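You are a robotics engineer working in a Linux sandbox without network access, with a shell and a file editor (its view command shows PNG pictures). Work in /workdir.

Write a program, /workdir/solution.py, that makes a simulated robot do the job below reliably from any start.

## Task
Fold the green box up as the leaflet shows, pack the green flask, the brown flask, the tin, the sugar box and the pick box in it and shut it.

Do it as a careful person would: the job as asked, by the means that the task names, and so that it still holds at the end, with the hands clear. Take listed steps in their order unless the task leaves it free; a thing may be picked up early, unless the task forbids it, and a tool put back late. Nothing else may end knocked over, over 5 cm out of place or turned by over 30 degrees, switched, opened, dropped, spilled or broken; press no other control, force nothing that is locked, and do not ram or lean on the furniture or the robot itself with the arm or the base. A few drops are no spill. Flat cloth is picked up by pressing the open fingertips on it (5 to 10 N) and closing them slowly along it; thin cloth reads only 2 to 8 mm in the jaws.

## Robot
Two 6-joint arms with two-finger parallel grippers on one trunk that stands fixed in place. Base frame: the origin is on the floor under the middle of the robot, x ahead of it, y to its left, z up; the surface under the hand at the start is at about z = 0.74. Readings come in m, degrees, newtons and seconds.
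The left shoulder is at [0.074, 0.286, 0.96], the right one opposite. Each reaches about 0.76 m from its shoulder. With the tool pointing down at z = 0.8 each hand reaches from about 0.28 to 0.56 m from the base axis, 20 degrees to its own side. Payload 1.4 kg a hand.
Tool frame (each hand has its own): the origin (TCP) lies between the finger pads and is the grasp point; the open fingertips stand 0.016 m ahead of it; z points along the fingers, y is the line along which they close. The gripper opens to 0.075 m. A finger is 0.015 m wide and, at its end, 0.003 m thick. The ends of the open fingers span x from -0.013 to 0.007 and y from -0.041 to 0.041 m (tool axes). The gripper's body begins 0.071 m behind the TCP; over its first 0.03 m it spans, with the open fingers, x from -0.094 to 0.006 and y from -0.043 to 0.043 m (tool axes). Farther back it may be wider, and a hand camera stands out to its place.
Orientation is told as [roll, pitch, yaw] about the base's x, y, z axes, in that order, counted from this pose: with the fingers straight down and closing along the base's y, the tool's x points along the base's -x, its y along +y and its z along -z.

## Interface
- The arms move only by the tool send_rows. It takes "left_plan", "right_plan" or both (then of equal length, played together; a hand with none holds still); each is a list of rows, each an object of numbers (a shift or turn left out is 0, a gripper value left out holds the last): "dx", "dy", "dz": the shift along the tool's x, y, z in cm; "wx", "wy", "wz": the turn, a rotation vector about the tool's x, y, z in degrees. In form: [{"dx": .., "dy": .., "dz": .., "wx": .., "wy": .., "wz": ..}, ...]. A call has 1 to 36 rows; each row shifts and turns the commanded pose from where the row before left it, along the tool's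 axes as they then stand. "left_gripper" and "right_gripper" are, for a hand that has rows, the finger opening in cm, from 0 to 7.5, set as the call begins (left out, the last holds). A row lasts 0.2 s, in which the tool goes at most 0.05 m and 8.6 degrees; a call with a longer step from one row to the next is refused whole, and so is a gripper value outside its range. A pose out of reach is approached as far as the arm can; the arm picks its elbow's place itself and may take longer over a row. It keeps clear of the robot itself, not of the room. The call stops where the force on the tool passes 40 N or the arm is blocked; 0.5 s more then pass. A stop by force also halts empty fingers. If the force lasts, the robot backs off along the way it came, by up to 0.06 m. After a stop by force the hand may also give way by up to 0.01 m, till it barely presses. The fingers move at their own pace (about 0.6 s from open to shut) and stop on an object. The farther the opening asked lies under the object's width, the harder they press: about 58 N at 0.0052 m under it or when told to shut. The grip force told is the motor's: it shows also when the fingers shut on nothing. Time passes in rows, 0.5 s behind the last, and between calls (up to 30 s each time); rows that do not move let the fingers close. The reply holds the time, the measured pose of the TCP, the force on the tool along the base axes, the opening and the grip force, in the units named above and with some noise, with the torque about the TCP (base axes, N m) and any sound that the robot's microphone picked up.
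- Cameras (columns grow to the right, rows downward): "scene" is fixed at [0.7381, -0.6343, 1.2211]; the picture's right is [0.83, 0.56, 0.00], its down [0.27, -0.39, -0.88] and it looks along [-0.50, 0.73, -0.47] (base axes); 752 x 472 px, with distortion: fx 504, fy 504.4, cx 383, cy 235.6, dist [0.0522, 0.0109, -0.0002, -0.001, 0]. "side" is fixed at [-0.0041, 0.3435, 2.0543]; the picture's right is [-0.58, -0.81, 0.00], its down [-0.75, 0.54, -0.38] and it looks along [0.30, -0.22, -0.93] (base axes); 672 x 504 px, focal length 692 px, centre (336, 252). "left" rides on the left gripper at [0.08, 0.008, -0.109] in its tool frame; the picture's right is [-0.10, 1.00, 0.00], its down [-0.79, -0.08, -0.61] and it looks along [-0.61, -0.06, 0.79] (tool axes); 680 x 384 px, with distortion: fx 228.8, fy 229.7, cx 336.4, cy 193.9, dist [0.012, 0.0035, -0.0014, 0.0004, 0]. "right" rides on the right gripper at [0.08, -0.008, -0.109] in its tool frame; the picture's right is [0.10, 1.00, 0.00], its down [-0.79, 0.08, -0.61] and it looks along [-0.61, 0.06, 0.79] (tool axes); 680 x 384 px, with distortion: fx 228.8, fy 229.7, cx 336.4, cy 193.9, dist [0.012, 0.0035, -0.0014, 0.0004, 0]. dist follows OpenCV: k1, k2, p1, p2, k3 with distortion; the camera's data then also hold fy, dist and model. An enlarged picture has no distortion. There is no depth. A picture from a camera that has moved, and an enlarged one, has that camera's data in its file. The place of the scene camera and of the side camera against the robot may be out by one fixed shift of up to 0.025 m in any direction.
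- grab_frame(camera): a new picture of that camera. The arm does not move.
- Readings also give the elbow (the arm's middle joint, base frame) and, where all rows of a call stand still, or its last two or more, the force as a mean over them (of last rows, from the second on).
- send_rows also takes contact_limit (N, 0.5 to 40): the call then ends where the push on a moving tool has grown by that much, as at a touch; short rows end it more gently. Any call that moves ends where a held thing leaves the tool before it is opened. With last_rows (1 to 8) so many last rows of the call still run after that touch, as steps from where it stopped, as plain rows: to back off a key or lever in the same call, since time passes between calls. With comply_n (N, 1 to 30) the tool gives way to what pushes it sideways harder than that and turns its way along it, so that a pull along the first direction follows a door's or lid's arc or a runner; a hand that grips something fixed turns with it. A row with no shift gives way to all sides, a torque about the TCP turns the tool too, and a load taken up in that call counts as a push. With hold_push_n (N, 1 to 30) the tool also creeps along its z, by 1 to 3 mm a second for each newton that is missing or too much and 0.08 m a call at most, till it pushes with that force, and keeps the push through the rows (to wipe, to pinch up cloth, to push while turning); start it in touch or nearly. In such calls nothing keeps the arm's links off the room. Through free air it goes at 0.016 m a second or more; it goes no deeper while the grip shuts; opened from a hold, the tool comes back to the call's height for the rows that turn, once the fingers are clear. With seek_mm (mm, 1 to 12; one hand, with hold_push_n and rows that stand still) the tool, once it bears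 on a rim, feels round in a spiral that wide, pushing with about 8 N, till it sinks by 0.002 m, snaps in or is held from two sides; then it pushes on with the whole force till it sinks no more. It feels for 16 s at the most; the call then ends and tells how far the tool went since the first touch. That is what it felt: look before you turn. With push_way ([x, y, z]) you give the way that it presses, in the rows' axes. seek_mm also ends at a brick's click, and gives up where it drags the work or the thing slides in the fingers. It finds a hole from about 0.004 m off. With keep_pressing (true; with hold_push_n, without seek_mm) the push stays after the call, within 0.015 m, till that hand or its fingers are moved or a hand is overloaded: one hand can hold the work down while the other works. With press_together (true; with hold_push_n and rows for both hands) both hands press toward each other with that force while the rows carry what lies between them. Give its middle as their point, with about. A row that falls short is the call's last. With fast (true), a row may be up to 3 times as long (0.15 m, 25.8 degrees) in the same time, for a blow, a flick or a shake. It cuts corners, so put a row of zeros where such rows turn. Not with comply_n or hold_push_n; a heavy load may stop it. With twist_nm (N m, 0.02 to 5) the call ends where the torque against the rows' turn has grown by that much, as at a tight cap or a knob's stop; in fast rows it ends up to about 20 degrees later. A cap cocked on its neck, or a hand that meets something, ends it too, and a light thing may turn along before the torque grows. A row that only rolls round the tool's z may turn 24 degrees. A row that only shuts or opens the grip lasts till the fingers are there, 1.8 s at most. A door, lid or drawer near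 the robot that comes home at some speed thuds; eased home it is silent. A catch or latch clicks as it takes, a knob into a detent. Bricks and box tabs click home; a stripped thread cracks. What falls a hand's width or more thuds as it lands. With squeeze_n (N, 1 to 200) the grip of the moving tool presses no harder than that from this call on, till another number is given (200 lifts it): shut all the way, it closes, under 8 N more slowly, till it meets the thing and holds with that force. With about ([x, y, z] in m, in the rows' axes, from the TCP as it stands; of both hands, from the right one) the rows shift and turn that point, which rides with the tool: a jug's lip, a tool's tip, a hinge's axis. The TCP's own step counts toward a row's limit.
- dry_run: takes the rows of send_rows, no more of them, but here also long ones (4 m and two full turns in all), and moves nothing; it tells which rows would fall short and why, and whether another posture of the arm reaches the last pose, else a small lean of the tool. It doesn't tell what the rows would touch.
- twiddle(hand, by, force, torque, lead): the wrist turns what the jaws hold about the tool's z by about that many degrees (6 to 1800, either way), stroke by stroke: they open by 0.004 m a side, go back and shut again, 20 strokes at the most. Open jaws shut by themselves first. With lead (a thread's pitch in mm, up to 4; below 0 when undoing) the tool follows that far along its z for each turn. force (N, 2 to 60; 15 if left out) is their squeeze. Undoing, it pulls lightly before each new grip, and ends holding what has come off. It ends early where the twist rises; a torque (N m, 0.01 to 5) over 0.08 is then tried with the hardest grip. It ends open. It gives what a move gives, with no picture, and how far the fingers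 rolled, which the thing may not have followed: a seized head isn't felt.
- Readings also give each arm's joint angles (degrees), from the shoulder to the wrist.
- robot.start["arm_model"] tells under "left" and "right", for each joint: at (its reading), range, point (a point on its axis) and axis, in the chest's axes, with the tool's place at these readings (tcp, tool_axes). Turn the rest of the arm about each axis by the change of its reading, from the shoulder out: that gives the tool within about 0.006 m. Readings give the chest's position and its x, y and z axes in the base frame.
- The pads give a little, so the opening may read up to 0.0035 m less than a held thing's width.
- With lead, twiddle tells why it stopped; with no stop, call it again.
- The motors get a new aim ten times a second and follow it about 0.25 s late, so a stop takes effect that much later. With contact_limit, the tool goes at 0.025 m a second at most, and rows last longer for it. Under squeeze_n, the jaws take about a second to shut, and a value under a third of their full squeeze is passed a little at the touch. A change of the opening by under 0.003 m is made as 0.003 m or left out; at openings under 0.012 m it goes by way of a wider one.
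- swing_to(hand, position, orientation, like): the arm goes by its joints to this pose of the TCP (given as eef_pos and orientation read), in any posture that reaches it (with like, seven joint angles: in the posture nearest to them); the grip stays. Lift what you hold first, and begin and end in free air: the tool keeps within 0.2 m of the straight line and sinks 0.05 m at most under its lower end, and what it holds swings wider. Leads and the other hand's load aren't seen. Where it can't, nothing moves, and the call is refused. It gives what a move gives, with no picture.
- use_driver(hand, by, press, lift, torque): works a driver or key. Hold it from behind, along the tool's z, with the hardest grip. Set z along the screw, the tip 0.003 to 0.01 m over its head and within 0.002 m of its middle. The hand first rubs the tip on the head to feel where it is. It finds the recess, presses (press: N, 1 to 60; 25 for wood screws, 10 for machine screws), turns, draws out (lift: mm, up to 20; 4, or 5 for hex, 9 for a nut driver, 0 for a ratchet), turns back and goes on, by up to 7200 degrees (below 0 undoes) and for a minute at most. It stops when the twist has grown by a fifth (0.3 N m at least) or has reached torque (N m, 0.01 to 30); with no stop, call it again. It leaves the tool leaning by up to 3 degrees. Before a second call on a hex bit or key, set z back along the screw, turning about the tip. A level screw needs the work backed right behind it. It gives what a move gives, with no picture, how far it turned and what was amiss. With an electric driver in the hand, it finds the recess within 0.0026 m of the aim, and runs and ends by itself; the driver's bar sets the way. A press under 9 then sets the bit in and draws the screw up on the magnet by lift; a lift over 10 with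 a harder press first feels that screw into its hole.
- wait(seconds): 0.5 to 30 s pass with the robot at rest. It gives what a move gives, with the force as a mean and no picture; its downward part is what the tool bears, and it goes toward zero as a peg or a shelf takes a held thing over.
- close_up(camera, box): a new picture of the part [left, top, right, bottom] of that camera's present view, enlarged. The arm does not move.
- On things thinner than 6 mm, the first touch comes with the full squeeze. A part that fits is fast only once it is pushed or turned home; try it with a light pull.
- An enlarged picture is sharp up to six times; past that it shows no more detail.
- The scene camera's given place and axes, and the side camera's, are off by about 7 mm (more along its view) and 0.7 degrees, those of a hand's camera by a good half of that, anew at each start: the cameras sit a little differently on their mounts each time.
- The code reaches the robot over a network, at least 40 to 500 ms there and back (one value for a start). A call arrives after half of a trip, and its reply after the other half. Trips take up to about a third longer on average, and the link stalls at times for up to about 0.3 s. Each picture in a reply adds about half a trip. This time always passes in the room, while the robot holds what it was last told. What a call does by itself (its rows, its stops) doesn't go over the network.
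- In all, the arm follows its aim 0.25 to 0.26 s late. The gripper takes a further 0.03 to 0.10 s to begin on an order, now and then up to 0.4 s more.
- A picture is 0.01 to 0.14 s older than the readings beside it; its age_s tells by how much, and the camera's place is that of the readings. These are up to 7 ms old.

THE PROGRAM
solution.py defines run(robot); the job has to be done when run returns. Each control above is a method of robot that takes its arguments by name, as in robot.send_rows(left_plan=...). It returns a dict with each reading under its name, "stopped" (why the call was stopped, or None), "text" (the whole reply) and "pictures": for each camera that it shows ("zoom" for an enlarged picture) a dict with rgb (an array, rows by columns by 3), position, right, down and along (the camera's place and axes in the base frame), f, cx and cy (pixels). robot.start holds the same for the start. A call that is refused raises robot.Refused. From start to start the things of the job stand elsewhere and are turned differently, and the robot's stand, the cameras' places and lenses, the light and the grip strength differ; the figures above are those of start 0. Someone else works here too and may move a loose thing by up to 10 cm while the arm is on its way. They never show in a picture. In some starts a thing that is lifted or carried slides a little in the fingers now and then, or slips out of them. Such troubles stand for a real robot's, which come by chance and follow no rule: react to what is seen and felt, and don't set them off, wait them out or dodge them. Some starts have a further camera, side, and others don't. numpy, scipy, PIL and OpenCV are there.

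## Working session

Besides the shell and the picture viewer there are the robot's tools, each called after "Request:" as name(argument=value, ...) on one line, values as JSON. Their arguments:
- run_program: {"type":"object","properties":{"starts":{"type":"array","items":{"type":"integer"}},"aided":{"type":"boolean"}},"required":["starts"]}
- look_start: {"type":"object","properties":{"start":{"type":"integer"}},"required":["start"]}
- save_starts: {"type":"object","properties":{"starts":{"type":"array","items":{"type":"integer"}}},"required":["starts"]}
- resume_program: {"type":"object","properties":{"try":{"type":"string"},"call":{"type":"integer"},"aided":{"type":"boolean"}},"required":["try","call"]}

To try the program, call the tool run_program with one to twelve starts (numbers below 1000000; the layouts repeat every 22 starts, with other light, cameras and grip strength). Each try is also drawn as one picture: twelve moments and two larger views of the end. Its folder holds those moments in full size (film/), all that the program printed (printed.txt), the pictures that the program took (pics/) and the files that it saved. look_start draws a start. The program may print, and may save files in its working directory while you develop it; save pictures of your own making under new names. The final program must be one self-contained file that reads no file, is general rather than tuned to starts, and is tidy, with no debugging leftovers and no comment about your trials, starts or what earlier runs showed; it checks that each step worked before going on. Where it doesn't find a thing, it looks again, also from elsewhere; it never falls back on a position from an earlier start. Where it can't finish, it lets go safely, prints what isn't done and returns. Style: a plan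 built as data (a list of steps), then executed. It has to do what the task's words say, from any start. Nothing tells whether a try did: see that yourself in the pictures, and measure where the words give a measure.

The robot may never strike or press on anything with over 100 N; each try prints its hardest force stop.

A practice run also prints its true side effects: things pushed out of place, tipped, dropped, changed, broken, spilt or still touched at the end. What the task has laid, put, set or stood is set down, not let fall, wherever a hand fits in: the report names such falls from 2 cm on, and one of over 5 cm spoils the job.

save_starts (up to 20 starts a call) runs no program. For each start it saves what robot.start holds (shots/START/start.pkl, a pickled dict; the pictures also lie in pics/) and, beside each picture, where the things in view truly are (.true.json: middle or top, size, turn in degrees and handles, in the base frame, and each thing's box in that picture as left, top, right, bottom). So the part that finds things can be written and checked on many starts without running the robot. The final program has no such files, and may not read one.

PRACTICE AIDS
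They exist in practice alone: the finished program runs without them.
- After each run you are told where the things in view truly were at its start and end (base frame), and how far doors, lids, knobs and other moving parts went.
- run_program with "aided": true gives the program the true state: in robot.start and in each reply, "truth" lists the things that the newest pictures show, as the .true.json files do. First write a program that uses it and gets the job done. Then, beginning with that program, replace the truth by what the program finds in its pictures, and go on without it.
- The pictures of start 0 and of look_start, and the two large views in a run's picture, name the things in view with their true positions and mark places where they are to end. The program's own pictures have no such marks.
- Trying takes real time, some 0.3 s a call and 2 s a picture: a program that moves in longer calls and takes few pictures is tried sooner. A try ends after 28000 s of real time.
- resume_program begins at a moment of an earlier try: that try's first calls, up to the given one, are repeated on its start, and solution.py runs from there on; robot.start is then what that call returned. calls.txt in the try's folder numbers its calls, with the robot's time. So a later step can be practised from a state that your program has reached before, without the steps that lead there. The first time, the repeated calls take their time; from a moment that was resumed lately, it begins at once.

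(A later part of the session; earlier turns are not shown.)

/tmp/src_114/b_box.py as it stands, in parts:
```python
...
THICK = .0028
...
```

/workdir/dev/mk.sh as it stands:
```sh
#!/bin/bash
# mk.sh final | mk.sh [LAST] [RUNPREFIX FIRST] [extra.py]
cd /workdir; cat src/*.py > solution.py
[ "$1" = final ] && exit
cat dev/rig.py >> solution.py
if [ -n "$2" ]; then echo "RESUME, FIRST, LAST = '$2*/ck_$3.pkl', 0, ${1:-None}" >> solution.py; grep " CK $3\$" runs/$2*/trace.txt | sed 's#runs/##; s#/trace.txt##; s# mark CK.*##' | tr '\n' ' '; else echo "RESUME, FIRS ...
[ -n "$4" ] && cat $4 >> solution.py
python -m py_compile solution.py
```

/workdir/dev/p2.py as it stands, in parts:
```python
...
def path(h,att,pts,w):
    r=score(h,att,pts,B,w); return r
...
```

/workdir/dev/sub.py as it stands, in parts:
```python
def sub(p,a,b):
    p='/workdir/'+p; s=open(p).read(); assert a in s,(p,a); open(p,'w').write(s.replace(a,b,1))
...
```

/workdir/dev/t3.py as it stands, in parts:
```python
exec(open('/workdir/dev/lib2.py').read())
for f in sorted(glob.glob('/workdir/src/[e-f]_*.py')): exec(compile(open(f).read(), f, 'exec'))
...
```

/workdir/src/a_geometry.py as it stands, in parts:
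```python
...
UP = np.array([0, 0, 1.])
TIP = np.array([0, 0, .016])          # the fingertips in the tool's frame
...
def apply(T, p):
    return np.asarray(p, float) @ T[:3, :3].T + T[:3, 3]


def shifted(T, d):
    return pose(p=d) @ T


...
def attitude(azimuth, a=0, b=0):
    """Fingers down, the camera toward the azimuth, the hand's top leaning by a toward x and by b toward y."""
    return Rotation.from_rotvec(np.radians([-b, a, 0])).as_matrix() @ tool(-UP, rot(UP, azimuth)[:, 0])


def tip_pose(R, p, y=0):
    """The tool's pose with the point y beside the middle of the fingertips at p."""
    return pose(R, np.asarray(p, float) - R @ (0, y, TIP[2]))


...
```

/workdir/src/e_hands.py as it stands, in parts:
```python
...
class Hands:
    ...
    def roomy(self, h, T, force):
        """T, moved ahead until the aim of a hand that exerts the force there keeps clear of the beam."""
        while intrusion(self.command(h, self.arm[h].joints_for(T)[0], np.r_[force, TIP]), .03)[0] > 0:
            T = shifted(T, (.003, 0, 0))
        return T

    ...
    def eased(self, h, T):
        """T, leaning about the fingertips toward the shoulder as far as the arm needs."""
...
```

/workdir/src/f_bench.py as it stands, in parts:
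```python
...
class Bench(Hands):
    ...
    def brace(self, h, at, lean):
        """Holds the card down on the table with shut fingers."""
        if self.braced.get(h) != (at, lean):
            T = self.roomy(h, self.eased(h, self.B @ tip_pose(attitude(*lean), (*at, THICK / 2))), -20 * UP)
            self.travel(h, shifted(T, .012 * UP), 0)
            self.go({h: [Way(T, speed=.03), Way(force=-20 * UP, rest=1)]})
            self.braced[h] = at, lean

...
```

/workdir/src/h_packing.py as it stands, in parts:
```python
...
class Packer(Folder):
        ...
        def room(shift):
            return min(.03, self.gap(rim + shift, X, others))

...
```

Request:
resume_program(try="109_start1000", call=268, aided=true)

```text
start 1000: the program ran to its end; ended at 864 s after 81 calls; force stops 0; side effects: kit box flap is still touched; picture: runs/116_start1000/film.png
truly, at the start (base frame, m): green box middle [0.34, 0.255, 0.741], turned 177.0 degrees; green flask middle [0.439, -0.24, 0.758], turned 103.0 degrees; green box inside top [0.34, 0.253, 0.743], turned 177.0 degrees; brown flask middle [0.513, -0.224, 0.758], turned 103.0 degrees; tin middle [0.316, -0.313, 0.757], turned 103.0 degrees; sugar box middle [0.296, -0.225, 0.758], turned 103.0 degrees; pick box middle [0.372, -0.255, 0.757], turned 103.0 degrees; green box back wall middle [0.335, 0.146, 0.741], turned to -0.0 degrees (shut 90.0, open 0.0); green box lid middle [0.33, 0.044, 0.741], turned to 0.0 degrees (shut 90.0, open 0.0); green box right lid wing middle [0.207, 0.046, 0.741], turned to 0.0 degrees (shut 90.0, open 0.0); green box right back ear middle [0.202, 0.153, 0.741], turned to 0.0 degrees (shut 90.0, open 0.0); green box left lid wing middle [0.452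, 0.035, 0.741], turned to 0.0 degrees (shut 90.0, open 0.0); green box left back ear middle [0.468, 0.141, 0.741], turned to 0.0 degrees (shut 90.0, open 0.0); green box lid flap middle [0.325, -0.055, 0.741], turned to 0.0 degrees (shut 90.0, open 0.0); green box right side middle [0.207, 0.261, 0.741], turned to 0.0 degrees (shut 90.0, open 0.0); green box left side middle [0.473, 0.248, 0.741], turned to 0.0 degrees (shut 90.0, open 0.0)
truly, at the end (base frame, m): green box middle [0.395, 0.345, 0.742], turned 176.0 degrees; green flask middle [0.439, -0.24, 0.758], turned 103.0 degrees; green box inside top [0.395, 0.344, 0.743], turned 176.0 degrees; brown flask middle [0.513, -0.224, 0.758], turned 103.0 degrees; tin middle [0.316, -0.313, 0.757], turned 103.0 degrees; sugar box middle [0.296, -0.225, 0.758], turned 103.0 degrees; pick box middle [0.372, -0.255, 0.757], turned 103.0 degrees; green box lid flap middle [0.374, 0.036, 0.741], turned to -0.0 degrees (shut 90.0, open 0.0); green box lid middle [0.381, 0.134, 0.741], turned to -0.0 degrees (shut 90.0, open 0.0); green box right lid wing middle [0.259, 0.139, 0.742], turned to 0.1 degrees (shut 90.0, open 0.0); green box left lid wing middle [0.48, 0.124, 0.762], turned to 97.8 degrees (shut 90.0, open 0.0); green box right back ear middle [0.313, 0.275, 0.768], turned to 95.5 degrees (shut 90.0, open 0.0); green box left back ear middle [0.468, 0.265, 0.768], turned to 95.9 degrees (shut 90.0, open 0.0); green box back wall middle [0.388, 0.237, 0.742], turned to -0.0 degrees (shut 90.0, open 0.0); green box right side middle [0.289, 0.352, 0.768], turned to 89.3 degrees (shut 90.0, open 0.0); green box left side middle [0.502, 0.338, 0.768], turned to 89.2 degrees (shut 90.0, open 0.0)
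truly, parts that move: green box back wall turns from 90 (shut) to 0 (open) degrees: -0 at the start, -0.1 to -0 on the way, -0 at the end; green box lid turns from 90 (shut) to 0 (open) degrees: 0 at the start, -0.3 to 0.3 on the way, -0 at the end; green box right lid wing turns from 90 (shut) to 0 (open) degrees: 0 at the start, 0 to 0.1 on the way, 0.1 at the end; green box right back ear turns from 90 (shut) to 0 (open) degrees: 0 at the start, -19.9 to 160.3 on the way, 95.5 at the end; green box left lid wing turns from 90 (shut) to 0 (open) degrees: 0 at the start, 0 to 164.7 on the way, 97.8 at the end; green box left back ear turns from 90 (shut) to 0 (open) degrees: 0 at the start, -20.5 to 162 on the way, 95.9 at the end; green box lid flap turns from 90 (shut) to 0 (open) degrees: 0 at the start, -0.1 to 0.1 on the way, -0 at the end; green box right side turns from 90 (shut) to 0 (open) degrees: 0 at the start, 0 to 144.3 on the way, 89.3 at the end
from 109_start1000/ck_13.pkl 0.0010
T: right hand out of reach, approached as far as the arm can: row 3 (row 3: the arm would meet the robot's body; short by 0.021 m and 4.0 degrees)
[array([0.001, 0.286]), array([0.001, 0.243])] [0.388 0.347]
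T: the left hand does not reach so far
[array([0.002, 0.315]), array([0., 0.])] [0.388 0.347]
[0.388 0.348]
FW=98 calls 349 sim 864 real 220
```

```bash
cd /workdir && head -60 runs/116_start1000/trace.txt | cut -c1-170; sed -n 1,30p runs/116_start1000/calls.txt | tail -3; cat src/i_plan.py | sed -n 20,75p
```

```text
268 run STEP 13 test
269 brace R -82 -309 78 e 18 1 65 F -1 -0 5 w0/41 box 3 -2 -1   
270 brace R -101 -312 12 e -1 -2 -1 F 0 0 -1 w0/40 box 3 -2 -1   
271 brace R -101 -312 0 e -1 -2 -1 F -0 -1 -19 w0/41 box 3 -2 -1   
272 relax R -101 -312 -0 e 0 -0 -0 F 0 0 -1 w0/41 box 3 -2 -1   
273 withdraw L -1 30 211 e 1 -1 -0 F -0 0 -0 w20/0 box 3 -2 -1   
274 park L -84 122 199 e 2 2 1 F -0 -0 -1 w20/0 box 3 -2 -1   
275 relax L -84 122 200 e 0 -0 0 F -0 -0 -1 w20/0 box 3 -2 -1   
276 relax L -84 122 200 e 0 -0 0 F -0 -0 -0 w20/0 box 3 -2 -1   
277 withdraw R -83 -307 59 e 17 4 9 F -1 -0 0 w20/0 box 3 -2 -1   
278 park R -51 -649 211 e 3 0 2 F -0 0 -2 w20/0 box 3 -2 -1   
279 park R -52 -649 212 e 1 1 3 F -0 -0 -2 w20/0 box 3 -2 -1   
280 relax R -52 -649 212 e 1 0 -0 F -0 0 -1 w20/0 box 3 -2 -1   
281 survey L -70 -30 209 e 0 0 -1 F 0 0 1 w0/43 box 3 -2 -1   
282 survey LOOK n320 s0.96 c0.97 k1 B 388 347 -1 box 1 -1 -0  
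283 relax L -71 -28 209 e 0 1 -0 F -0 -0 -1 w0/43 box 1 -1 -0   
284 withdraw L -71 -28 208 e 1 1 -0 F -0 -0 0 w20/0 box 1 -1 -0   
285 park L -88 124 199 e 1 2 0 F -0 -0 -0 w20/0 box 1 -1 -0   
286 relax L -88 123 199 e 0 -1 0 F -0 0 -2 w20/0 box 1 -1 -0   
287 relax L -88 122 199 e 0 -1 0 F -0 0 -0 w20/0 box 1 -1 -0   
288 withdraw R -49 -647 212 e 0 1 0 F -0 -0 0 w40/0 box 1 -1 -0   
289 relax R -49 -647 212 e -0 -0 0 F -0 0 -1 w40/0 box 1 -1 -0   
290 survey L -71 -32 210 e -1 -2 -0 F -0 0 -0 w0/43 box 1 -1 -0   
291 survey LOOK n320 s0.96 c0.97 k1 B 388 347 -1 box 1 -1 -0  
292 approach L -2 80 69 e -2 2 -2 F 0 -0 1 w35/0 box 1 -1 -0   
293 approach LOOK n151 s0.91 c0.99 k1 B 388 350 -0 box 1 -3 -1  
294 approach L 1 79 69 e 1 1 -2 F -0 -0 1 w35/0 box 1 -3 -1   
295 grip_wall L -2 78 27 e -2 -0 1 F 0 -0 0 w35/0 box 1 -3 -1   
296 grip_wall L 0 79 26 e 0 0 0 F -0 -0 1 w9/37 box 1 -2 -1   
297 relax L 0 79 27 e 0 0 1 F 0 0 -2 w9/38 box 1 -2 -1   
298 withdraw L 3 79 78 e 3 0 2 F 0 0 -1 w29/0 box 1 -2 -1   
299 park L -87 119 200 e 1 -1 1 F -0 0 -1 w29/0 box 1 -2 -1   
300 relax L -87 118 200 e -0 -1 -0 F -0 0 -1 w29/0 box 1 -2 -1   
301 relax L -87 118 200 e -0 -1 -0 F 0 0 0 w29/0 box 1 -2 -1   
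302 withdraw R -52 -649 212 e -0 0 0 F 0 -0 -0 w60/0 box 1 -2 -1   
303 relax R -52 -649 213 e 0 0 0 F -0 0 -1 w60/0 box 1 -2 -1   
304 survey L -72 -31 210 e -2 -1 0 F 0 0 -0 w0/44 box 1 -2 -1   
305 survey LOOK n320 s0.95 c0.97 k1 B 388 348 -1 box 1 -0 -0  
305 mark CK 14
305 run STEP 14 fold the far wing in
306 brace R -28 -311 12 e -3 -2 -2 F 1 0 -1 w0/42 box 1 -0 -0   
307 brace R -29 -316 -1 e -4 -6 -3 F 1 1 -22 w0/43 box 1 -0 -0   
308 approach L 127 -214 22 e -1 1 1 F 0 -0 0 w54/0 box 1 -0 -0   
309 approach LOOK n112 s0.82 c0.99 k1 B 387 348 -1 box 2 -0 -0  
310 approach L 131 -215 24 e 3 -0 2 F 0 -0 -2 w54/0 box 2 -0 -0   
311 settle L 128 -214 21 e -0 1 -0 F -0 -0 1 w54/0 box 2 -0 -0   
312 pinch L 149 -215 -0 e 3 0 1 F -4 0 -4 w54/2 box 2 -0 -0   
313 pinch L 107 -214 -3 e -2 1 -4 F -7 0 -19 w54/1 box 2 -0 -0   
314 pinch L 105 -214 -3 e -4 1 -4 F -7 0 -19 w49/12 box 2 -0 -0   
315 pinch L 88 -213 -2 e -5 2 -4 F -7 -0 -19 w49/10 box 2 -0 -0 FW=9  
316 pinch L 96 -215 -0 e 3 0 -2 F -3 0 -6 w41/9 box 1 -0 -0 FW=48  
317 pinch L 134 -219 45 e 14 -4 3 F -1 0 1 w74/0 box 1 -0 -0 FW=22  
318 survey L 126 -215 87 e 6 0 4 F -0 -0 -2 w74/0 box 1 -0 -0   
319 survey L -0 -101 200 e -0 -1 0 F 0 0 -1 w0/44 box 1 -0 -0   
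320 survey LOOK n154 s0.90 c0.97 k2 FW:24~3.2/22 B 385 349 0 box 3 -2 -1  
321 approach L 114 -215 19 e -1 0 -2 F 0 -0 -1 w75/0 box 3 -2 -1   
322 approach LOOK n102 s0.86 c0.99 k1 B 387 349 -1 box 1 -2 -0  
323 approach L 116 -214 18 e 1 1 -3 F -0 -0 -1 w75/0 box 1 -2 -0   
324 settle L 112 -216 18 e -3 -1 -3 F 0 0 2 w75/0 box 1 -2 -0   
325 settle L 116 -213 20 e 1 2 -0 F 0 -0 -1 w75/0 box 1 -2 -0   
28 52.7 s grab_frame
29 56.8 s send_rows
30 57.0 s grab_frame
    *(Step(f"pack the {name}", Packer.pack, (name,), "walls", tries=9) for name in GOODS),
    Step("see that all the goods lie in the box", Packer.check_goods, (), "walls"),
    Step("shut the lid", Packer.shut_lid, (), "whole", {"back": 82, "lid": 84})]


class Job(Packer):
    """Carries out steps, beginning each anew when it goes wrong."""

    def put_down(self, h):
        if self.carried and self.carried[0] == h and self.holds():
            self.hand_over()

    def withdraw(self, h):
        if self.carried and self.carried[0] == h:
            self.let_go()
        clear = self.eased(h, shifted(self.goal(h), .05 * UP * (self.goal(h)[2, 3] < TABLE + .15)))
        self.go({h: [Way(rest=2), Way(clear, speed=.06)]}, {h: self.width(h) + .02}, squeeze_n=200)
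        self.park(h)

    def back_off(self):
        """Stops pressing, lays down what is carried, lets go and takes the hands away, upward first."""
        self.braced = {}
        for h, move in itertools.product(HANDS, (self.relax, self.put_down, self.withdraw, self.relax)):
            try:
                move(h)
            except (Trouble, self.robot.Refused) as trouble:
                print(f"Backing off: {trouble}")

    def carry_out(self, step):
        for attempt in range(step.tries):
            try:
                if attempt:
                    self.back_off()
                    if step is not PLAN[0]:
                        self.survey(step.view, *step.least)
                step.action(self, *step.arguments)
                if all(self.angles[name] >= least for name, least in step.least.items()):
                    return True
                raise Trouble("the fold does not stay")
            except (Trouble, self.robot.Refused) as trouble:
                print(f"Trying to {step.what}: {trouble}")
                self.leeway += .012 * ("body" in str(trouble))
        return False


def run(robot):
    job = Job(robot)
    for i, step in enumerate(PLAN):
        if not job.carry_out(step):
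            print("Not done: " + "; ".join(step.what for step in PLAN[i:]))
            break
    job.back_off()
```

```bash
cd /workdir && export OMP_NUM_THREADS=1; dev/mk.sh; python dev/mock.py 5
```

```text
5 calls 428 | rows | 4196 | (1, 'right', 'J4', 'station', 'park') | {'r.shut_lid.tuck_flap': -3} | cpu 23
```

View /workdir/runs/114_start1041/film.png

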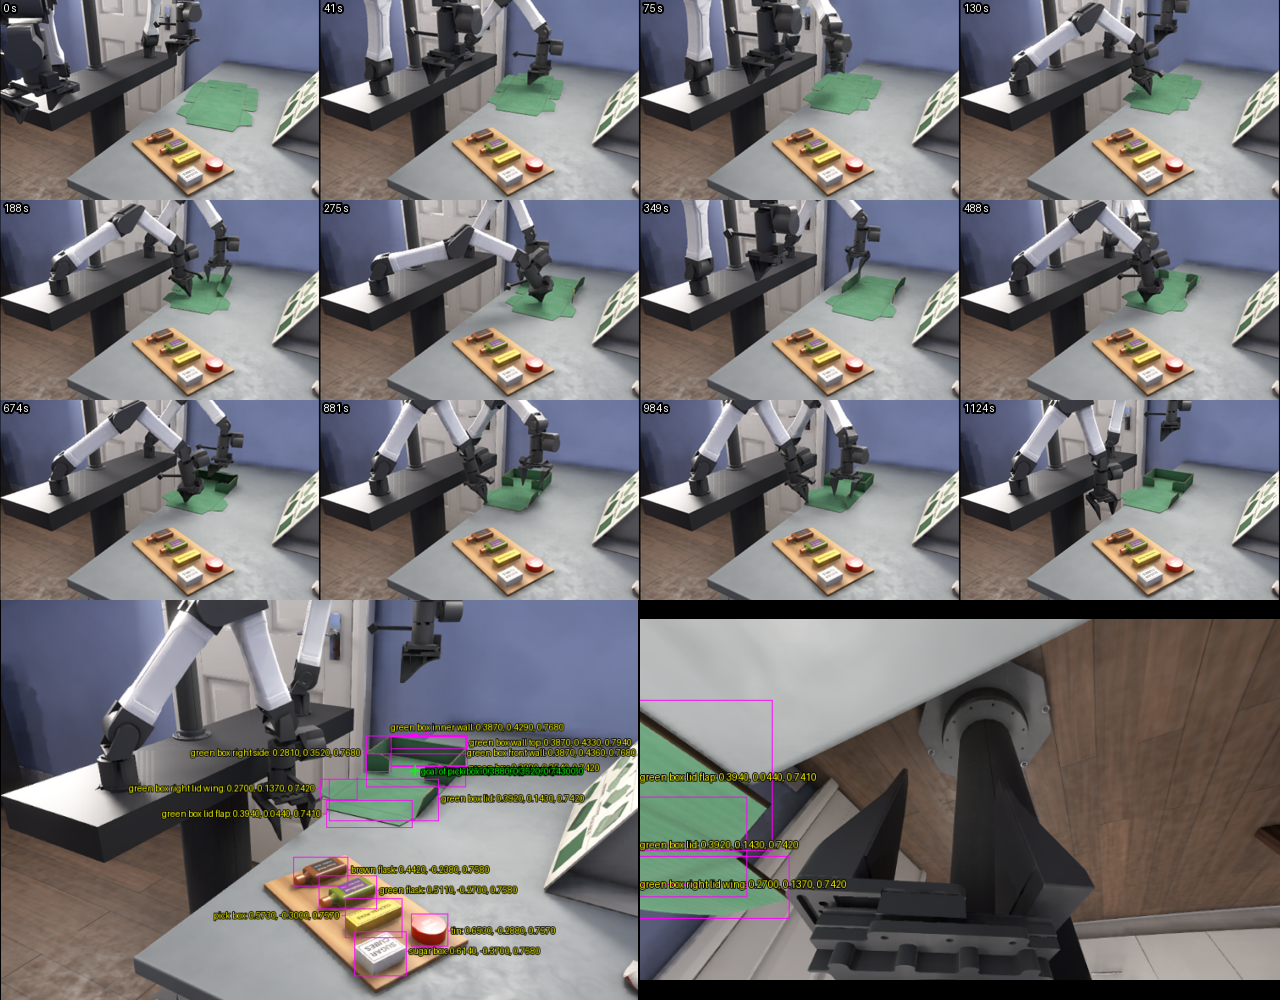

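```bash
cd /workdir && export OMP_NUM_THREADS=1 && python - <<'EOF'
import sys; sys.path.insert(0,'/workdir/dev')
from sub import *
sub('src/f_bench.py','''        """Holds the card down on the table with shut fingers."""
        if self.braced.get(h) != (at, lean):
            T = self.roomy(h, self.eased(h, self.B @ tip_pose(attitude(*lean), (*at, THICK / 2))), -20 * UP)
''','''        """Holds the card down with shut fingers, well inside the table's edge."""
        if self.braced.get(h) != (at, lean):
            T = self.B @ tip_pose(attitude(*lean), (*at, THICK / 2))
            T = shifted(T, (max(0, self.room[0] + .015 - apply(T, TIP)[0]), 0, 0))
            T = self.roomy(h, self.eased(h, T), -20 * UP)
''')
EOF
dev/mk.sh; python dev/mock.py 7
```

```text
7 calls 460 | rows | 4449 | (2, 'left', 'J4', 'lift_edge', 'pinch') | {} | cpu 31
```

Request:
run_program(starts=[1036,1038,1041,1044,1045,1023,1024,1025,1026,1027,1028,1029], aided=true)

```text
start 1036: the program ran to its end; ended at 1486 s after 636 calls; force stops 0; side effects: none; picture: runs/117_start1036/film.png
truly, at the start (base frame, m): green box middle [0.402, 0.261, 0.741], turned -168.0 degrees; green flask middle [0.377, -0.189, 0.758], turned -90.0 degrees; green box inside top [0.403, 0.259, 0.743], turned -168.0 degrees; brown flask middle [0.301, -0.189, 0.758], turned -90.0 degrees; tin middle [0.513, -0.145, 0.757], turned -90.0 degrees; sugar box middle [0.513, -0.235, 0.758], turned -90.0 degrees; pick box middle [0.446, -0.19, 0.757], turned -90.0 degrees; green box right back ear middle [0.295, 0.127, 0.741], turned to 0.0 degrees (shut 90.0, open 0.0); green box right side middle [0.272, 0.232, 0.741], turned to 0.0 degrees (shut 90.0, open 0.0); green box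 right lid wing middle [0.328, 0.025, 0.741], turned to 0.0 degrees (shut 90.0, open 0.0); green box back wall middle [0.425, 0.155, 0.741], turned to -0.0 degrees (shut 90.0, open 0.0); green box lid middle [0.447, 0.054, 0.741], turned to 0.0 degrees (shut 90.0, open 0.0); green box right front ear middle [0.249, 0.337, 0.741], turned to -0.0 degrees (shut 90.0, open 0.0); green box lid flap middle [0.468, -0.042, 0.741], turned to 0.0 degrees (shut 90.0, open 0.0); green box front wall middle [0.379, 0.367, 0.741], turned to -0.0 degrees (shut 90.0, open 0.0); green box left back ear middle [0.555, 0.184, 0.741], turned to 0.0 degrees (shut 90.0, open 0.0)
truly, at the end (base frame, m): green box middle [0.411, 0.281, 0.741], turned 180.0 degrees; green flask middle [0.48, 0.28, 0.753], turned 88.0 degrees; green box inside top [0.411, 0.28, 0.743], turned 180.0 degrees; sugar box middle [0.38, 0.25, 0.753], turned 86.0 degrees; pick box middle [0.335, 0.281, 0.752], turned 90.0 degrees; green box right front ear middle [0.335, 0.36, 0.768], turned to 89.6 degrees (shut 90.0, open 0.0); green box wall top middle [0.412, 0.36, 0.794], turned to 92.9 degrees (shut 90.0, open 0.0); green box front wall middle [0.412, 0.363, 0.768], turned to 89.5 degrees (shut 90.0, open 0.0); green box inner wall middle [0.412, 0.356, 0.768], turned to 86.3 degrees (shut 90.0, open 0.0); green box lid flap middle [0.412, 0.352, 0.77], turned to 87.1 degrees (shut 90.0, open 0.0); kit goods board middle [0.404, -0.19, 0.744], turned -90.0 degrees; green box right lid wing middle [0.31, 0.279, 0.773], turned to 93.0 degrees (shut 90.0, open 0.0); green box right side middle [0.305, 0.282, 0.768], turned to 90.0 degrees (shut 90.0, open 0.0); green box lid middle [0.411, 0.275, 0.793],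 turned to 92.8 degrees (shut 90.0, open 0.0); green box left front ear middle [0.489, 0.359, 0.768], turned to 89.6 degrees (shut 90.0, open 0.0); green box right back ear middle [0.333, 0.205, 0.768], turned to 93.3 degrees (shut 90.0, open 0.0)
truly, parts that move: green box right back ear turns from 90 (shut) to 0 (open) degrees: 0 at the start, -28 to 164.6 on the way, 93.3 at the end; green box right side turns from 90 (shut) to 0 (open) degrees: 0 at the start, 0 to 147.2 on the way, 90 at the end; green box right lid wing turns from 90 (shut) to 0 (open) degrees: 0 at the start, 0 to 156.9 on the way, 93 at the end; green box back wall turns from 90 (shut) to 0 (open) degrees: -0 at the start, -0.2 to 90.6 on the way, 88.1 at the end; green box lid turns from 90 (shut) to 0 (open) degrees: 0 at the start, -0.7 to 93.1 on the way, 92.8 at the end; green box right front ear turns from 90 (shut) to 0 (open) degrees: -0 at the start, -27.8 to 145.5 on the way, 89.6 at the end; green box lid flap turns from 90 (shut) to 0 (open) degrees: 0 at the start, 0 to 124.8 on the way, 87.1 at the end; green box front wall turns from 90 (shut) to 0 (open) degrees: -0 at the start, -0.1 to 90.9 on the way, 89.5 at the end
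far=87 near=87 top=2 FFE=84 NFE=85 NBE=85 FBE=85 top=54 top=67 front=90 NBE=97 FBE=96 FW=90 NW=93 flap=73 back=27 back=42 lid=7 back=88 lid=93 calls 636 sim 1486 real 1781

start 1038: the program ran to its end; ended at 1548 s after 582 calls; force stops 0; side effects: none; picture: runs/117_start1038/film.png
truly, at the start (base frame, m): green box middle [0.366, 0.305, 0.741], turned 168.0 degrees; green flask middle [0.525, -0.222, 0.758], turned 115.0 degrees; green box inside top [0.365, 0.303, 0.743], turned 168.0 degrees; brown flask middle [0.594, -0.19, 0.758], turned 115.0 degrees; tin middle [0.42, -0.319, 0.757], turned 115.0 degrees; sugar box middle [0.383, -0.238, 0.758], turned 115.0 degrees; pick box middle [0.462, -0.25, 0.757], turned 115.0 degrees; green box lid middle [0.32, 0.099, 0.741], turned to 0.0 degrees (shut 90.0, open 0.0); green box back wall middle [0.342, 0.199, 0.741], turned to -0.0 degrees (shut 90.0, open 0.0); green box right lid wing middle [0.2, 0.122, 0.741], turned to 0.0 degrees (shut 90.0, open 0.0); green box lid flap middle [0.299, 0.002, 0.741], turned to 0.0 degrees (shut 90.0, open 0.0); green box right back ear middle [0.213, 0.229, 0.741], turned to 0.0 degrees (shut 90.0, open 0.0); green box left lid wing middle [0.439, 0.069, 0.741], turned to 0.0 degrees (shut 90.0, open 0.0); green box left back ear middle [0.472, 0.171, 0.741], turned to 0.0 degrees (shut 90.0, open 0.0); green box right side middle [0.236, 0.334, 0.741], turned to 0.0 degrees (shut 90.0, open 0.0); green box left side middle [0.496, 0.276, 0.741], turned to 0.0 degrees (shut 90.0, open 0.0)
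truly, at the end (base frame, m): green box middle [0.392, 0.284, 0.741], turned 179.0 degrees; green flask middle [0.464, 0.282, 0.753], turned 83.0 degrees; green box inside top [0.392, 0.282, 0.743], turned 179.0 degrees; brown flask middle [0.41, 0.283, 0.753], turned -92.0 degrees; tin middle [0.36, 0.252, 0.752], turned 25.0 degrees; sugar box middle [0.362, 0.318, 0.753], turned 91.0 degrees; pick box middle [0.318, 0.289, 0.752], turned 90.0 degrees; green box right front ear middle [0.316, 0.364, 0.768], turned to 89.6 degrees (shut 90.0, open 0.0); green box wall top middle [0.394, 0.362, 0.795], turned to 90.0 degrees (shut 90.0, open 0.0); green box front wall middle [0.394, 0.366, 0.768], turned to 89.5 degrees (shut 90.0, open 0.0); green box lid flap middle [0.393, 0.354, 0.773], turned to 87.4 degrees (shut 90.0, open 0.0); green box inner wall middle [0.394, 0.358, 0.768], turned to 89.2 degrees (shut 90.0, open 0.0); green box right lid wing middle [0.29, 0.283, 0.774], turned to 92.6 degrees (shut 90.0, open 0.0); green box right side middle [0.285, 0.286, 0.768], turned to 89.7 degrees (shut 90.0, open 0.0); green box lid middle [0.391, 0.277, 0.795], turned to 92.3 degrees (shut 90.0, open 0.0); green box left front ear middle [0.471, 0.36, 0.768], turned to 89.6 degrees (shut 90.0, open 0.0)
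truly, parts that move: green box lid turns from 90 (shut) to 0 (open) degrees: 0 at the start, -0.6 to 94.6 on the way, 92.3 at the end; green box back wall turns from 90 (shut) to 0 (open) degrees: -0 at the start, -0.2 to 90.6 on the way, 87.6 at the end; green box right lid wing turns from 90 (shut) to 0 (open) degrees: 0 at the start, 0 to 156.3 on the way, 92.6 at the end; green box lid flap turns from 90 (shut) to 0 (open) degrees: 0 at the start, -0.1 to 123.7 on the way, 87.4 at the end; green box right back ear turns from 90 (shut) to 0 (open) degrees: 0 at the start, -27.5 to 163.5 on the way, 89.7 at the end; green box left lid wing turns from 90 (shut) to 0 (open) degrees: 0 at the start, 0 to 148.8 on the way, 88.3 at the end; green box left back ear turns from 90 (shut) to 0 (open) degrees: 0 at the start, -25.8 to 161.5 on the way, 94.6 at the end; green box right side turns from 90 (shut) to 0 (open) degrees: 0 at the start, 0 to 147 on the way, 89.7 at the end
far=86 near=87 top=2 FFE=84 NFE=85 NBE=85 FBE=83 top=57 top=64 front=90 NBE=97 FBE=96 FW=88 NW=93 flap=73 back=27 back=43 lid=8 back=88 lid=92 calls 582 sim 1548 real 1795

start 1041: the program ran to its end; ended at 1820 s after 681 calls; force stops 0; side effects: none; picture: runs/117_start1041/film.png
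truly, at the start (base frame, m): green box middle [0.499, 0.258, 0.741], turned -170.0 degrees; green flask middle [0.511, -0.27, 0.758], turned -115.0 degrees; green box inside top [0.499, 0.256, 0.743], turned -170.0 degrees; brown flask middle [0.442, -0.238, 0.758], turned -115.0 degrees; tin middle [0.653, -0.288, 0.757], turned -115.0 degrees; sugar box middle [0.614, -0.37, 0.758], turned -115.0 degrees; pick box middle [0.573, -0.3, 0.757], turned -115.0 degrees; green box right back ear middle [0.386, 0.129, 0.741], turned to 0.0 degrees (shut 90.0, open 0.0); green box right lid wing middle [0.414, 0.026, 0.741], turned to 0.0 degrees (shut 90.0, open 0.0); green box right side middle [0.367, 0.235, 0.741], turned to 0.0 degrees (shut 90.0, open 0.0); green box back wall middle [0.517, 0.151, 0.741], turned to -0.0 degrees (shut 90.0, open 0.0); green box lid middle [0.535, 0.05, 0.741], turned to 0.0 degrees (shut 90.0, open 0.0); green box right front ear middle [0.349, 0.341, 0.741], turned to -0.0 degrees (shut 90.0, open 0.0); green box lid flap middle [0.551, -0.047, 0.741], turned to 0.0 degrees (shut 90.0, open 0.0); green box front wall middle [0.48, 0.365, 0.741], turned to -0.0 degrees (shut 90.0, open 0.0); green box wall top middle [0.475, 0.394, 0.741], turned to -0.0 degrees (shut 90.0, open 0.0)
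truly, at the end (base frame, m): green box middle [0.412, 0.287, 0.741], turned -179.0 degrees; green flask middle [0.479, 0.287, 0.753], turned 90.0 degrees; green box inside top [0.412, 0.285, 0.743], turned -179.0 degrees; brown flask middle [0.43, 0.288, 0.753], turned 91.0 degrees; tin middle [0.38, 0.318, 0.752], turned 156.0 degrees; sugar box middle [0.384, 0.254, 0.753], turned -91.0 degrees; pick box middle [0.337, 0.289, 0.752], turned 92.0 degrees; green box right front ear middle [0.334, 0.364, 0.768], turned to 89.6 degrees (shut 90.0, open 0.0); green box wall top middle [0.411, 0.365, 0.795], turned to 89.4 degrees (shut 90.0, open 0.0); green box front wall middle [0.411, 0.368, 0.768], turned to 89.5 degrees (shut 90.0, open 0.0); green box inner wall middle [0.411, 0.361, 0.769], turned to 89.8 degrees (shut 90.0, open 0.0); green box lid flap middle [0.411, 0.357, 0.766], turned to 85.3 degrees (shut 90.0, open 0.0); green box right side middle [0.306, 0.285, 0.768], turned to 89.7 degrees (shut 90.0, open 0.0); green box right lid wing middle [0.31, 0.28, 0.771], turned to 88.4 degrees (shut 90.0, open 0.0); green box lid middle [0.412, 0.28, 0.792], turned to 94.4 degrees (shut 90.0, open 0.0); green box left front ear middle [0.488, 0.366, 0.768], turned to 89.6 degrees (shut 90.0, open 0.0)
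truly, parts that move: green box right back ear turns from 90 (shut) to 0 (open) degrees: 0 at the start, -15.6 to 162.7 on the way, 89.7 at the end; green box right lid wing turns from 90 (shut) to 0 (open) degrees: 0 at the start, 0 to 149.5 on the way, 88.4 at the end; green box right side turns from 90 (shut) to 0 (open) degrees: 0 at the start, 0 to 142.6 on the way, 89.7 at the end; green box back wall turns from 90 (shut) to 0 (open) degrees: -0 at the start, -0.5 to 90.6 on the way, 87.8 at the end; green box lid turns from 90 (shut) to 0 (open) degrees: 0 at the start, -0.6 to 94.4 on the way, 94.4 at the end; green box right front ear turns from 90 (shut) to 0 (open) degrees: -0 at the start, -15.4 to 149.6 on the way, 89.6 at the end; green box lid flap turns from 90 (shut) to 0 (open) degrees: 0 at the start, 0 to 115.2 on the way, 85.3 at the end; green box front wall turns from 90 (shut) to 0 (open) degrees: -0 at the start, -0.1 to 91.2 on the way, 89.5 at the end
Trying to roll the front wall in and lock it: the finger has ridden up the wall
Trying to pack the brown flask: the brown flask is not between the fingers
far=87 near=84 top=4 FFE=84 NFE=88 NBE=85 FBE=85 top=56 top=63 front=90 NBE=97 FBE=101 FW=91 NW=89 flap=66 back=27 back=43 lid=8 back=88 lid=94 calls 681 sim 1820 real 2080

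start 1044: the program ran to its end; ended at 1430 s after 611 calls; force stops 0; side effects: none; picture: runs/117_start1044/film.png
truly, at the start (base frame, m): green box middle [0.34, 0.255, 0.741], turned 177.0 degrees; green flask middle [0.439, -0.24, 0.758], turned 103.0 degrees; green box inside top [0.34, 0.253, 0.743], turned 177.0 degrees; brown flask middle [0.513, -0.224, 0.758], turned 103.0 degrees; tin middle [0.316, -0.313, 0.757], turned 103.0 degrees; sugar box middle [0.296, -0.225, 0.758], turned 103.0 degrees; pick box middle [0.372, -0.255, 0.757], turned 103.0 degrees; green box right lid wing middle [0.207, 0.046, 0.741], turned to 0.0 degrees (shut 90.0, open 0.0); green box lid middle [0.33, 0.044, 0.741], turned to 0.0 degrees (shut 90.0, open 0.0); green box right back ear middle [0.202, 0.153, 0.741], turned to 0.0 degrees (shut 90.0, open 0.0); green box back wall middle [0.335, 0.146, 0.741], turned to -0.0 degrees (shut 90.0, open 0.0); green box lid flap middle [0.325, -0.055, 0.741], turned to 0.0 degrees (shut 90.0, open 0.0); green box right side middle [0.207, 0.261, 0.741], turned to 0.0 degrees (shut 90.0, open 0.0); green box left lid wing middle [0.452, 0.035, 0.741], turned to 0.0 degrees (shut 90.0, open 0.0); green box left back ear middle [0.468, 0.141, 0.741], turned to 0.0 degrees (shut 90.0, open 0.0); green box left side middle [0.473, 0.248, 0.741], turned to 0.0 degrees (shut 90.0, open 0.0)
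truly, at the end (base frame, m): green box middle [0.398, 0.289, 0.741], turned 180.0 degrees; green flask middle [0.467, 0.288, 0.753], turned 89.0 degrees; green box inside top [0.398, 0.287, 0.743], turned 180.0 degrees; brown flask middle [0.419, 0.286, 0.753], turned 92.0 degrees; tin middle [0.368, 0.316, 0.752], turned 11.0 degrees; sugar box middle [0.37, 0.257, 0.753], turned -91.0 degrees; pick box middle [0.325, 0.29, 0.752], turned 89.0 degrees; green box right front ear middle [0.321, 0.368, 0.768], turned to 89.6 degrees (shut 90.0, open 0.0); green box wall top middle [0.398, 0.368, 0.794], turned to 90.8 degrees (shut 90.0, open 0.0); green box front wall middle [0.398, 0.371, 0.768], turned to 89.5 degrees (shut 90.0, open 0.0); green box inner wall middle [0.398, 0.364, 0.768], turned to 88.4 degrees (shut 90.0, open 0.0); green box lid flap middle [0.398, 0.359, 0.767], turned to 85.6 degrees (shut 90.0, open 0.0); kit goods board middle [0.409, -0.246, 0.744], turned 103.0 degrees; green box right side middle [0.292, 0.289, 0.768], turned to 89.8 degrees (shut 90.0, open 0.0); green box right lid wing middle [0.297, 0.285, 0.771], turned to 92.4 degrees (shut 90.0, open 0.0); green box lid middle [0.398, 0.282, 0.792], turned to 94.2 degrees (shut 90.0, open 0.0)
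truly, parts that move: green box right lid wing turns from 90 (shut) to 0 (open) degrees: 0 at the start, 0 to 156.7 on the way, 92.4 at the end; green box lid turns from 90 (shut) to 0 (open) degrees: 0 at the start, -0.9 to 94.2 on the way, 94.2 at the end; green box right back ear turns from 90 (shut) to 0 (open) degrees: 0 at the start, -26.1 to 161.5 on the way, 89.8 at the end; green box back wall turns from 90 (shut) to 0 (open) degrees: -0 at the start, -0.1 to 90.6 on the way, 87.8 at the end; green box lid flap turns from 90 (shut) to 0 (open) degrees: 0 at the start, 0 to 116.4 on the way, 85.6 at the end; green box right side turns from 90 (shut) to 0 (open) degrees: 0 at the start, 0 to 146.5 on the way, 89.8 at the end; green box left lid wing turns from 90 (shut) to 0 (open) degrees: 0 at the start, 0 to 153.8 on the way, 90.9 at the end; green box left back ear turns from 90 (shut) to 0 (open) degrees: 0 at the start, -21.4 to 162.6 on the way, 94.9 at the end
far=85 near=87 top=3 FFE=84 NFE=85 NBE=84 FBE=84 top=59 top=65 front=90 NBE=96 FBE=96 FW=91 NW=93 flap=68 back=27 back=42 lid=8 back=88 lid=94 calls 611 sim 1430 real 1701

start 1045: the program ran to its end; ended at 1551 s after 590 calls; force stops 0; side effects: none; picture: runs/117_start1045/film.png
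truly, at the start (base frame, m): green box middle [0.406, 0.259, 0.741], turned -178.0 degrees; green flask middle [0.309, -0.268, 0.758], turned 1.0 degrees; green box inside top [0.406, 0.257, 0.743], turned -178.0 degrees; brown flask middle [0.31, -0.344, 0.758], turned 1.0 degrees; tin middle [0.263, -0.133, 0.757], turned 1.0 degrees; sugar box middle [0.353, -0.132, 0.758], turned 1.0 degrees; pick box middle [0.309, -0.199, 0.757], turned 1.0 degrees; green box right lid wing middle [0.29, 0.041, 0.741], turned to 0.0 degrees (shut 90.0, open 0.0); green box right back ear middle [0.276, 0.148, 0.741], turned to 0.0 degrees (shut 90.0, open 0.0); kit goods board middle [0.31, -0.237, 0.744], turned 1.0 degrees; green box lid middle [0.412, 0.048, 0.741], turned to 0.0 degrees (shut 90.0, open 0.0); green box back wall middle [0.409, 0.151, 0.741], turned to -0.0 degrees (shut 90.0, open 0.0); green box right side middle [0.273, 0.255, 0.741], turned to 0.0 degrees (shut 90.0, open 0.0); green box lid flap middle [0.415, -0.051, 0.741], turned to 0.0 degrees (shut 90.0, open 0.0); green box left lid wing middle [0.535, 0.048, 0.741], turned to 0.0 degrees (shut 90.0, open 0.0); green box left back ear middle [0.542, 0.156, 0.741], turned to 0.0 degrees (shut 90.0, open 0.0)
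truly, at the end (base frame, m): green box middle [0.447, 0.281, 0.741], turned 179.0 degrees; green flask middle [0.512, 0.284, 0.753], turned -91.0 degrees; green box inside top [0.447, 0.279, 0.743], turned 179.0 degrees; brown flask middle [0.463, 0.289, 0.753], turned -92.0 degrees; tin middle [0.419, 0.25, 0.752], turned -148.0 degrees; sugar box middle [0.416, 0.317, 0.753], turned -91.0 degrees; pick box middle [0.373, 0.282, 0.752], turned -90.0 degrees; green box right front ear middle [0.37, 0.36, 0.768], turned to 89.6 degrees (shut 90.0, open 0.0); kit goods board middle [0.31, -0.237, 0.744], turned 1.0 degrees; green box wall top middle [0.447, 0.359, 0.794], turned to 92.7 degrees (shut 90.0, open 0.0); green box front wall middle [0.447, 0.363, 0.768], turned to 89.5 degrees (shut 90.0, open 0.0); green box inner wall middle [0.447, 0.356, 0.768], turned to 86.5 degrees (shut 90.0, open 0.0); green box lid flap middle [0.447, 0.351, 0.77], turned to 86.5 degrees (shut 90.0, open 0.0); green box right side middle [0.34, 0.282, 0.768], turned to 89.7 degrees (shut 90.0, open 0.0); green box right lid wing middle [0.344, 0.278, 0.773], turned to 89.3 degrees (shut 90.0, open 0.0); green box lid middle [0.446, 0.274, 0.793], turned to 93.2 degrees (shut 90.0, open 0.0)
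truly, parts that move: green box right lid wing turns from 90 (shut) to 0 (open) degrees: 0 at the start, 0 to 151.2 on the way, 89.3 at the end; green box right back ear turns from 90 (shut) to 0 (open) degrees: 0 at the start, -18.6 to 159.3 on the way, 90.4 at the end; green box lid turns from 90 (shut) to 0 (open) degrees: 0 at the start, -0.8 to 93.6 on the way, 93.2 at the end; green box back wall turns from 90 (shut) to 0 (open) degrees: -0 at the start, -1.3 to 90.6 on the way, 87.8 at the end; green box right side turns from 90 (shut) to 0 (open) degrees: 0 at the start, 0 to 144.1 on the way, 89.7 at the end; green box lid flap turns from 90 (shut) to 0 (open) degrees: 0 at the start, 0 to 118.9 on the way, 86.5 at the end; green box left lid wing turns from 90 (shut) to 0 (open) degrees: 0 at the start, 0 to 147 on the way, 87 at the end; green box left back ear turns from 90 (shut) to 0 (open) degrees: 0 at the start, -27.8 to 162.5 on the way, 95.2 at the end
far=88 near=85 top=5 FFE=85 NFE=88 NBE=85 FBE=87 top=58 top=70 front=90 NBE=95 FBE=97 FW=87 NW=90 flap=70 back=27 back=43 lid=8 back=88 lid=93 calls 590 sim 1551 real 1843

start 1023: the program ran to its end; ended at 1631 s after 700 calls; force stops 0; side effects: none; picture: runs/117_start1023/film.png
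truly, at the start (base frame, m): green box middle [0.406, 0.259, 0.741], turned -178.0 degrees; green flask middle [0.309, -0.268, 0.758], turned 1.0 degrees; green box inside top [0.406, 0.257, 0.743], turned -178.0 degrees; brown flask middle [0.31, -0.344, 0.758], turned 1.0 degrees; tin middle [0.263, -0.133, 0.757], turned 1.0 degrees; sugar box middle [0.353, -0.132, 0.758], turned 1.0 degrees; pick box middle [0.309, -0.199, 0.757], turned 1.0 degrees; green box right lid wing middle [0.29, 0.041, 0.741], turned to 0.0 degrees (shut 90.0, open 0.0); green box right back ear middle [0.276, 0.148, 0.741], turned to 0.0 degrees (shut 90.0, open 0.0); green box lid middle [0.412, 0.048, 0.741], turned to 0.0 degrees (shut 90.0, open 0.0); kit goods board middle [0.31, -0.237, 0.744], turned 1.0 degrees; green box back wall middle [0.409, 0.151, 0.741], turned to -0.0 degrees (shut 90.0, open 0.0); green box lid flap middle [0.415, -0.051, 0.741], turned to 0.0 degrees (shut 90.0, open 0.0); green box right side middle [0.273, 0.255, 0.741], turned to 0.0 degrees (shut 90.0, open 0.0); green box left lid wing middle [0.535, 0.048, 0.741], turned to 0.0 degrees (shut 90.0, open 0.0); green box left back ear middle [0.542, 0.156, 0.741], turned to 0.0 degrees (shut 90.0, open 0.0)
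truly, at the end (base frame, m): green box middle [0.445, 0.296, 0.741], turned -179.0 degrees; green flask middle [0.515, 0.302, 0.753], turned -89.0 degrees; green box inside top [0.445, 0.294, 0.743], turned -179.0 degrees; brown flask middle [0.465, 0.303, 0.753], turned -90.0 degrees; tin middle [0.42, 0.269, 0.752], turned -146.0 degrees; sugar box middle [0.413, 0.333, 0.753], turned -88.0 degrees; pick box middle [0.371, 0.295, 0.752], turned -87.0 degrees; green box right front ear middle [0.367, 0.373, 0.768], turned to 89.6 degrees (shut 90.0, open 0.0); kit goods board middle [0.31, -0.237, 0.744], turned 1.0 degrees; green box wall top middle [0.444, 0.375, 0.794], turned to 94.3 degrees (shut 90.0, open 0.0); green box front wall middle [0.444, 0.378, 0.768], turned to 89.5 degrees (shut 90.0, open 0.0); green box inner wall middle [0.444, 0.371, 0.768], turned to 84.9 degrees (shut 90.0, open 0.0); green box lid flap middle [0.444, 0.367, 0.769], turned to 87.1 degrees (shut 90.0, open 0.0); green box right side middle [0.338, 0.295, 0.768], turned to 90.3 degrees (shut 90.0, open 0.0); green box right lid wing middle [0.346, 0.291, 0.773], turned to 98.2 degrees (shut 90.0, open 0.0); green box lid middle [0.445, 0.29, 0.793], turned to 92.8 degrees (shut 90.0, open 0.0)
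truly, parts that move: green box right lid wing turns from 90 (shut) to 0 (open) degrees: 0 at the start, 0 to 165.8 on the way, 98.2 at the end; green box right back ear turns from 90 (shut) to 0 (open) degrees: 0 at the start, -33.3 to 168.2 on the way, 95.8 at the end; green box lid turns from 90 (shut) to 0 (open) degrees: 0 at the start, -0.8 to 93.7 on the way, 92.8 at the end; green box back wall turns from 90 (shut) to 0 (open) degrees: -0 at the start, -0.7 to 90.7 on the way, 88.3 at the end; green box lid flap turns from 90 (shut) to 0 (open) degrees: 0 at the start, 0 to 124.7 on the way, 87.1 at the end; green box right side turns from 90 (shut) to 0 (open) degrees: 0 at the start, 0 to 148.3 on the way, 90.3 at the end; green box left lid wing turns from 90 (shut) to 0 (open) degrees: 0 at the start, 0 to 154.7 on the way, 92.2 at the end; green box left back ear turns from 90 (shut) to 0 (open) degrees: 0 at the start, -30.3 to 165.9 on the way, 96.8 at the end
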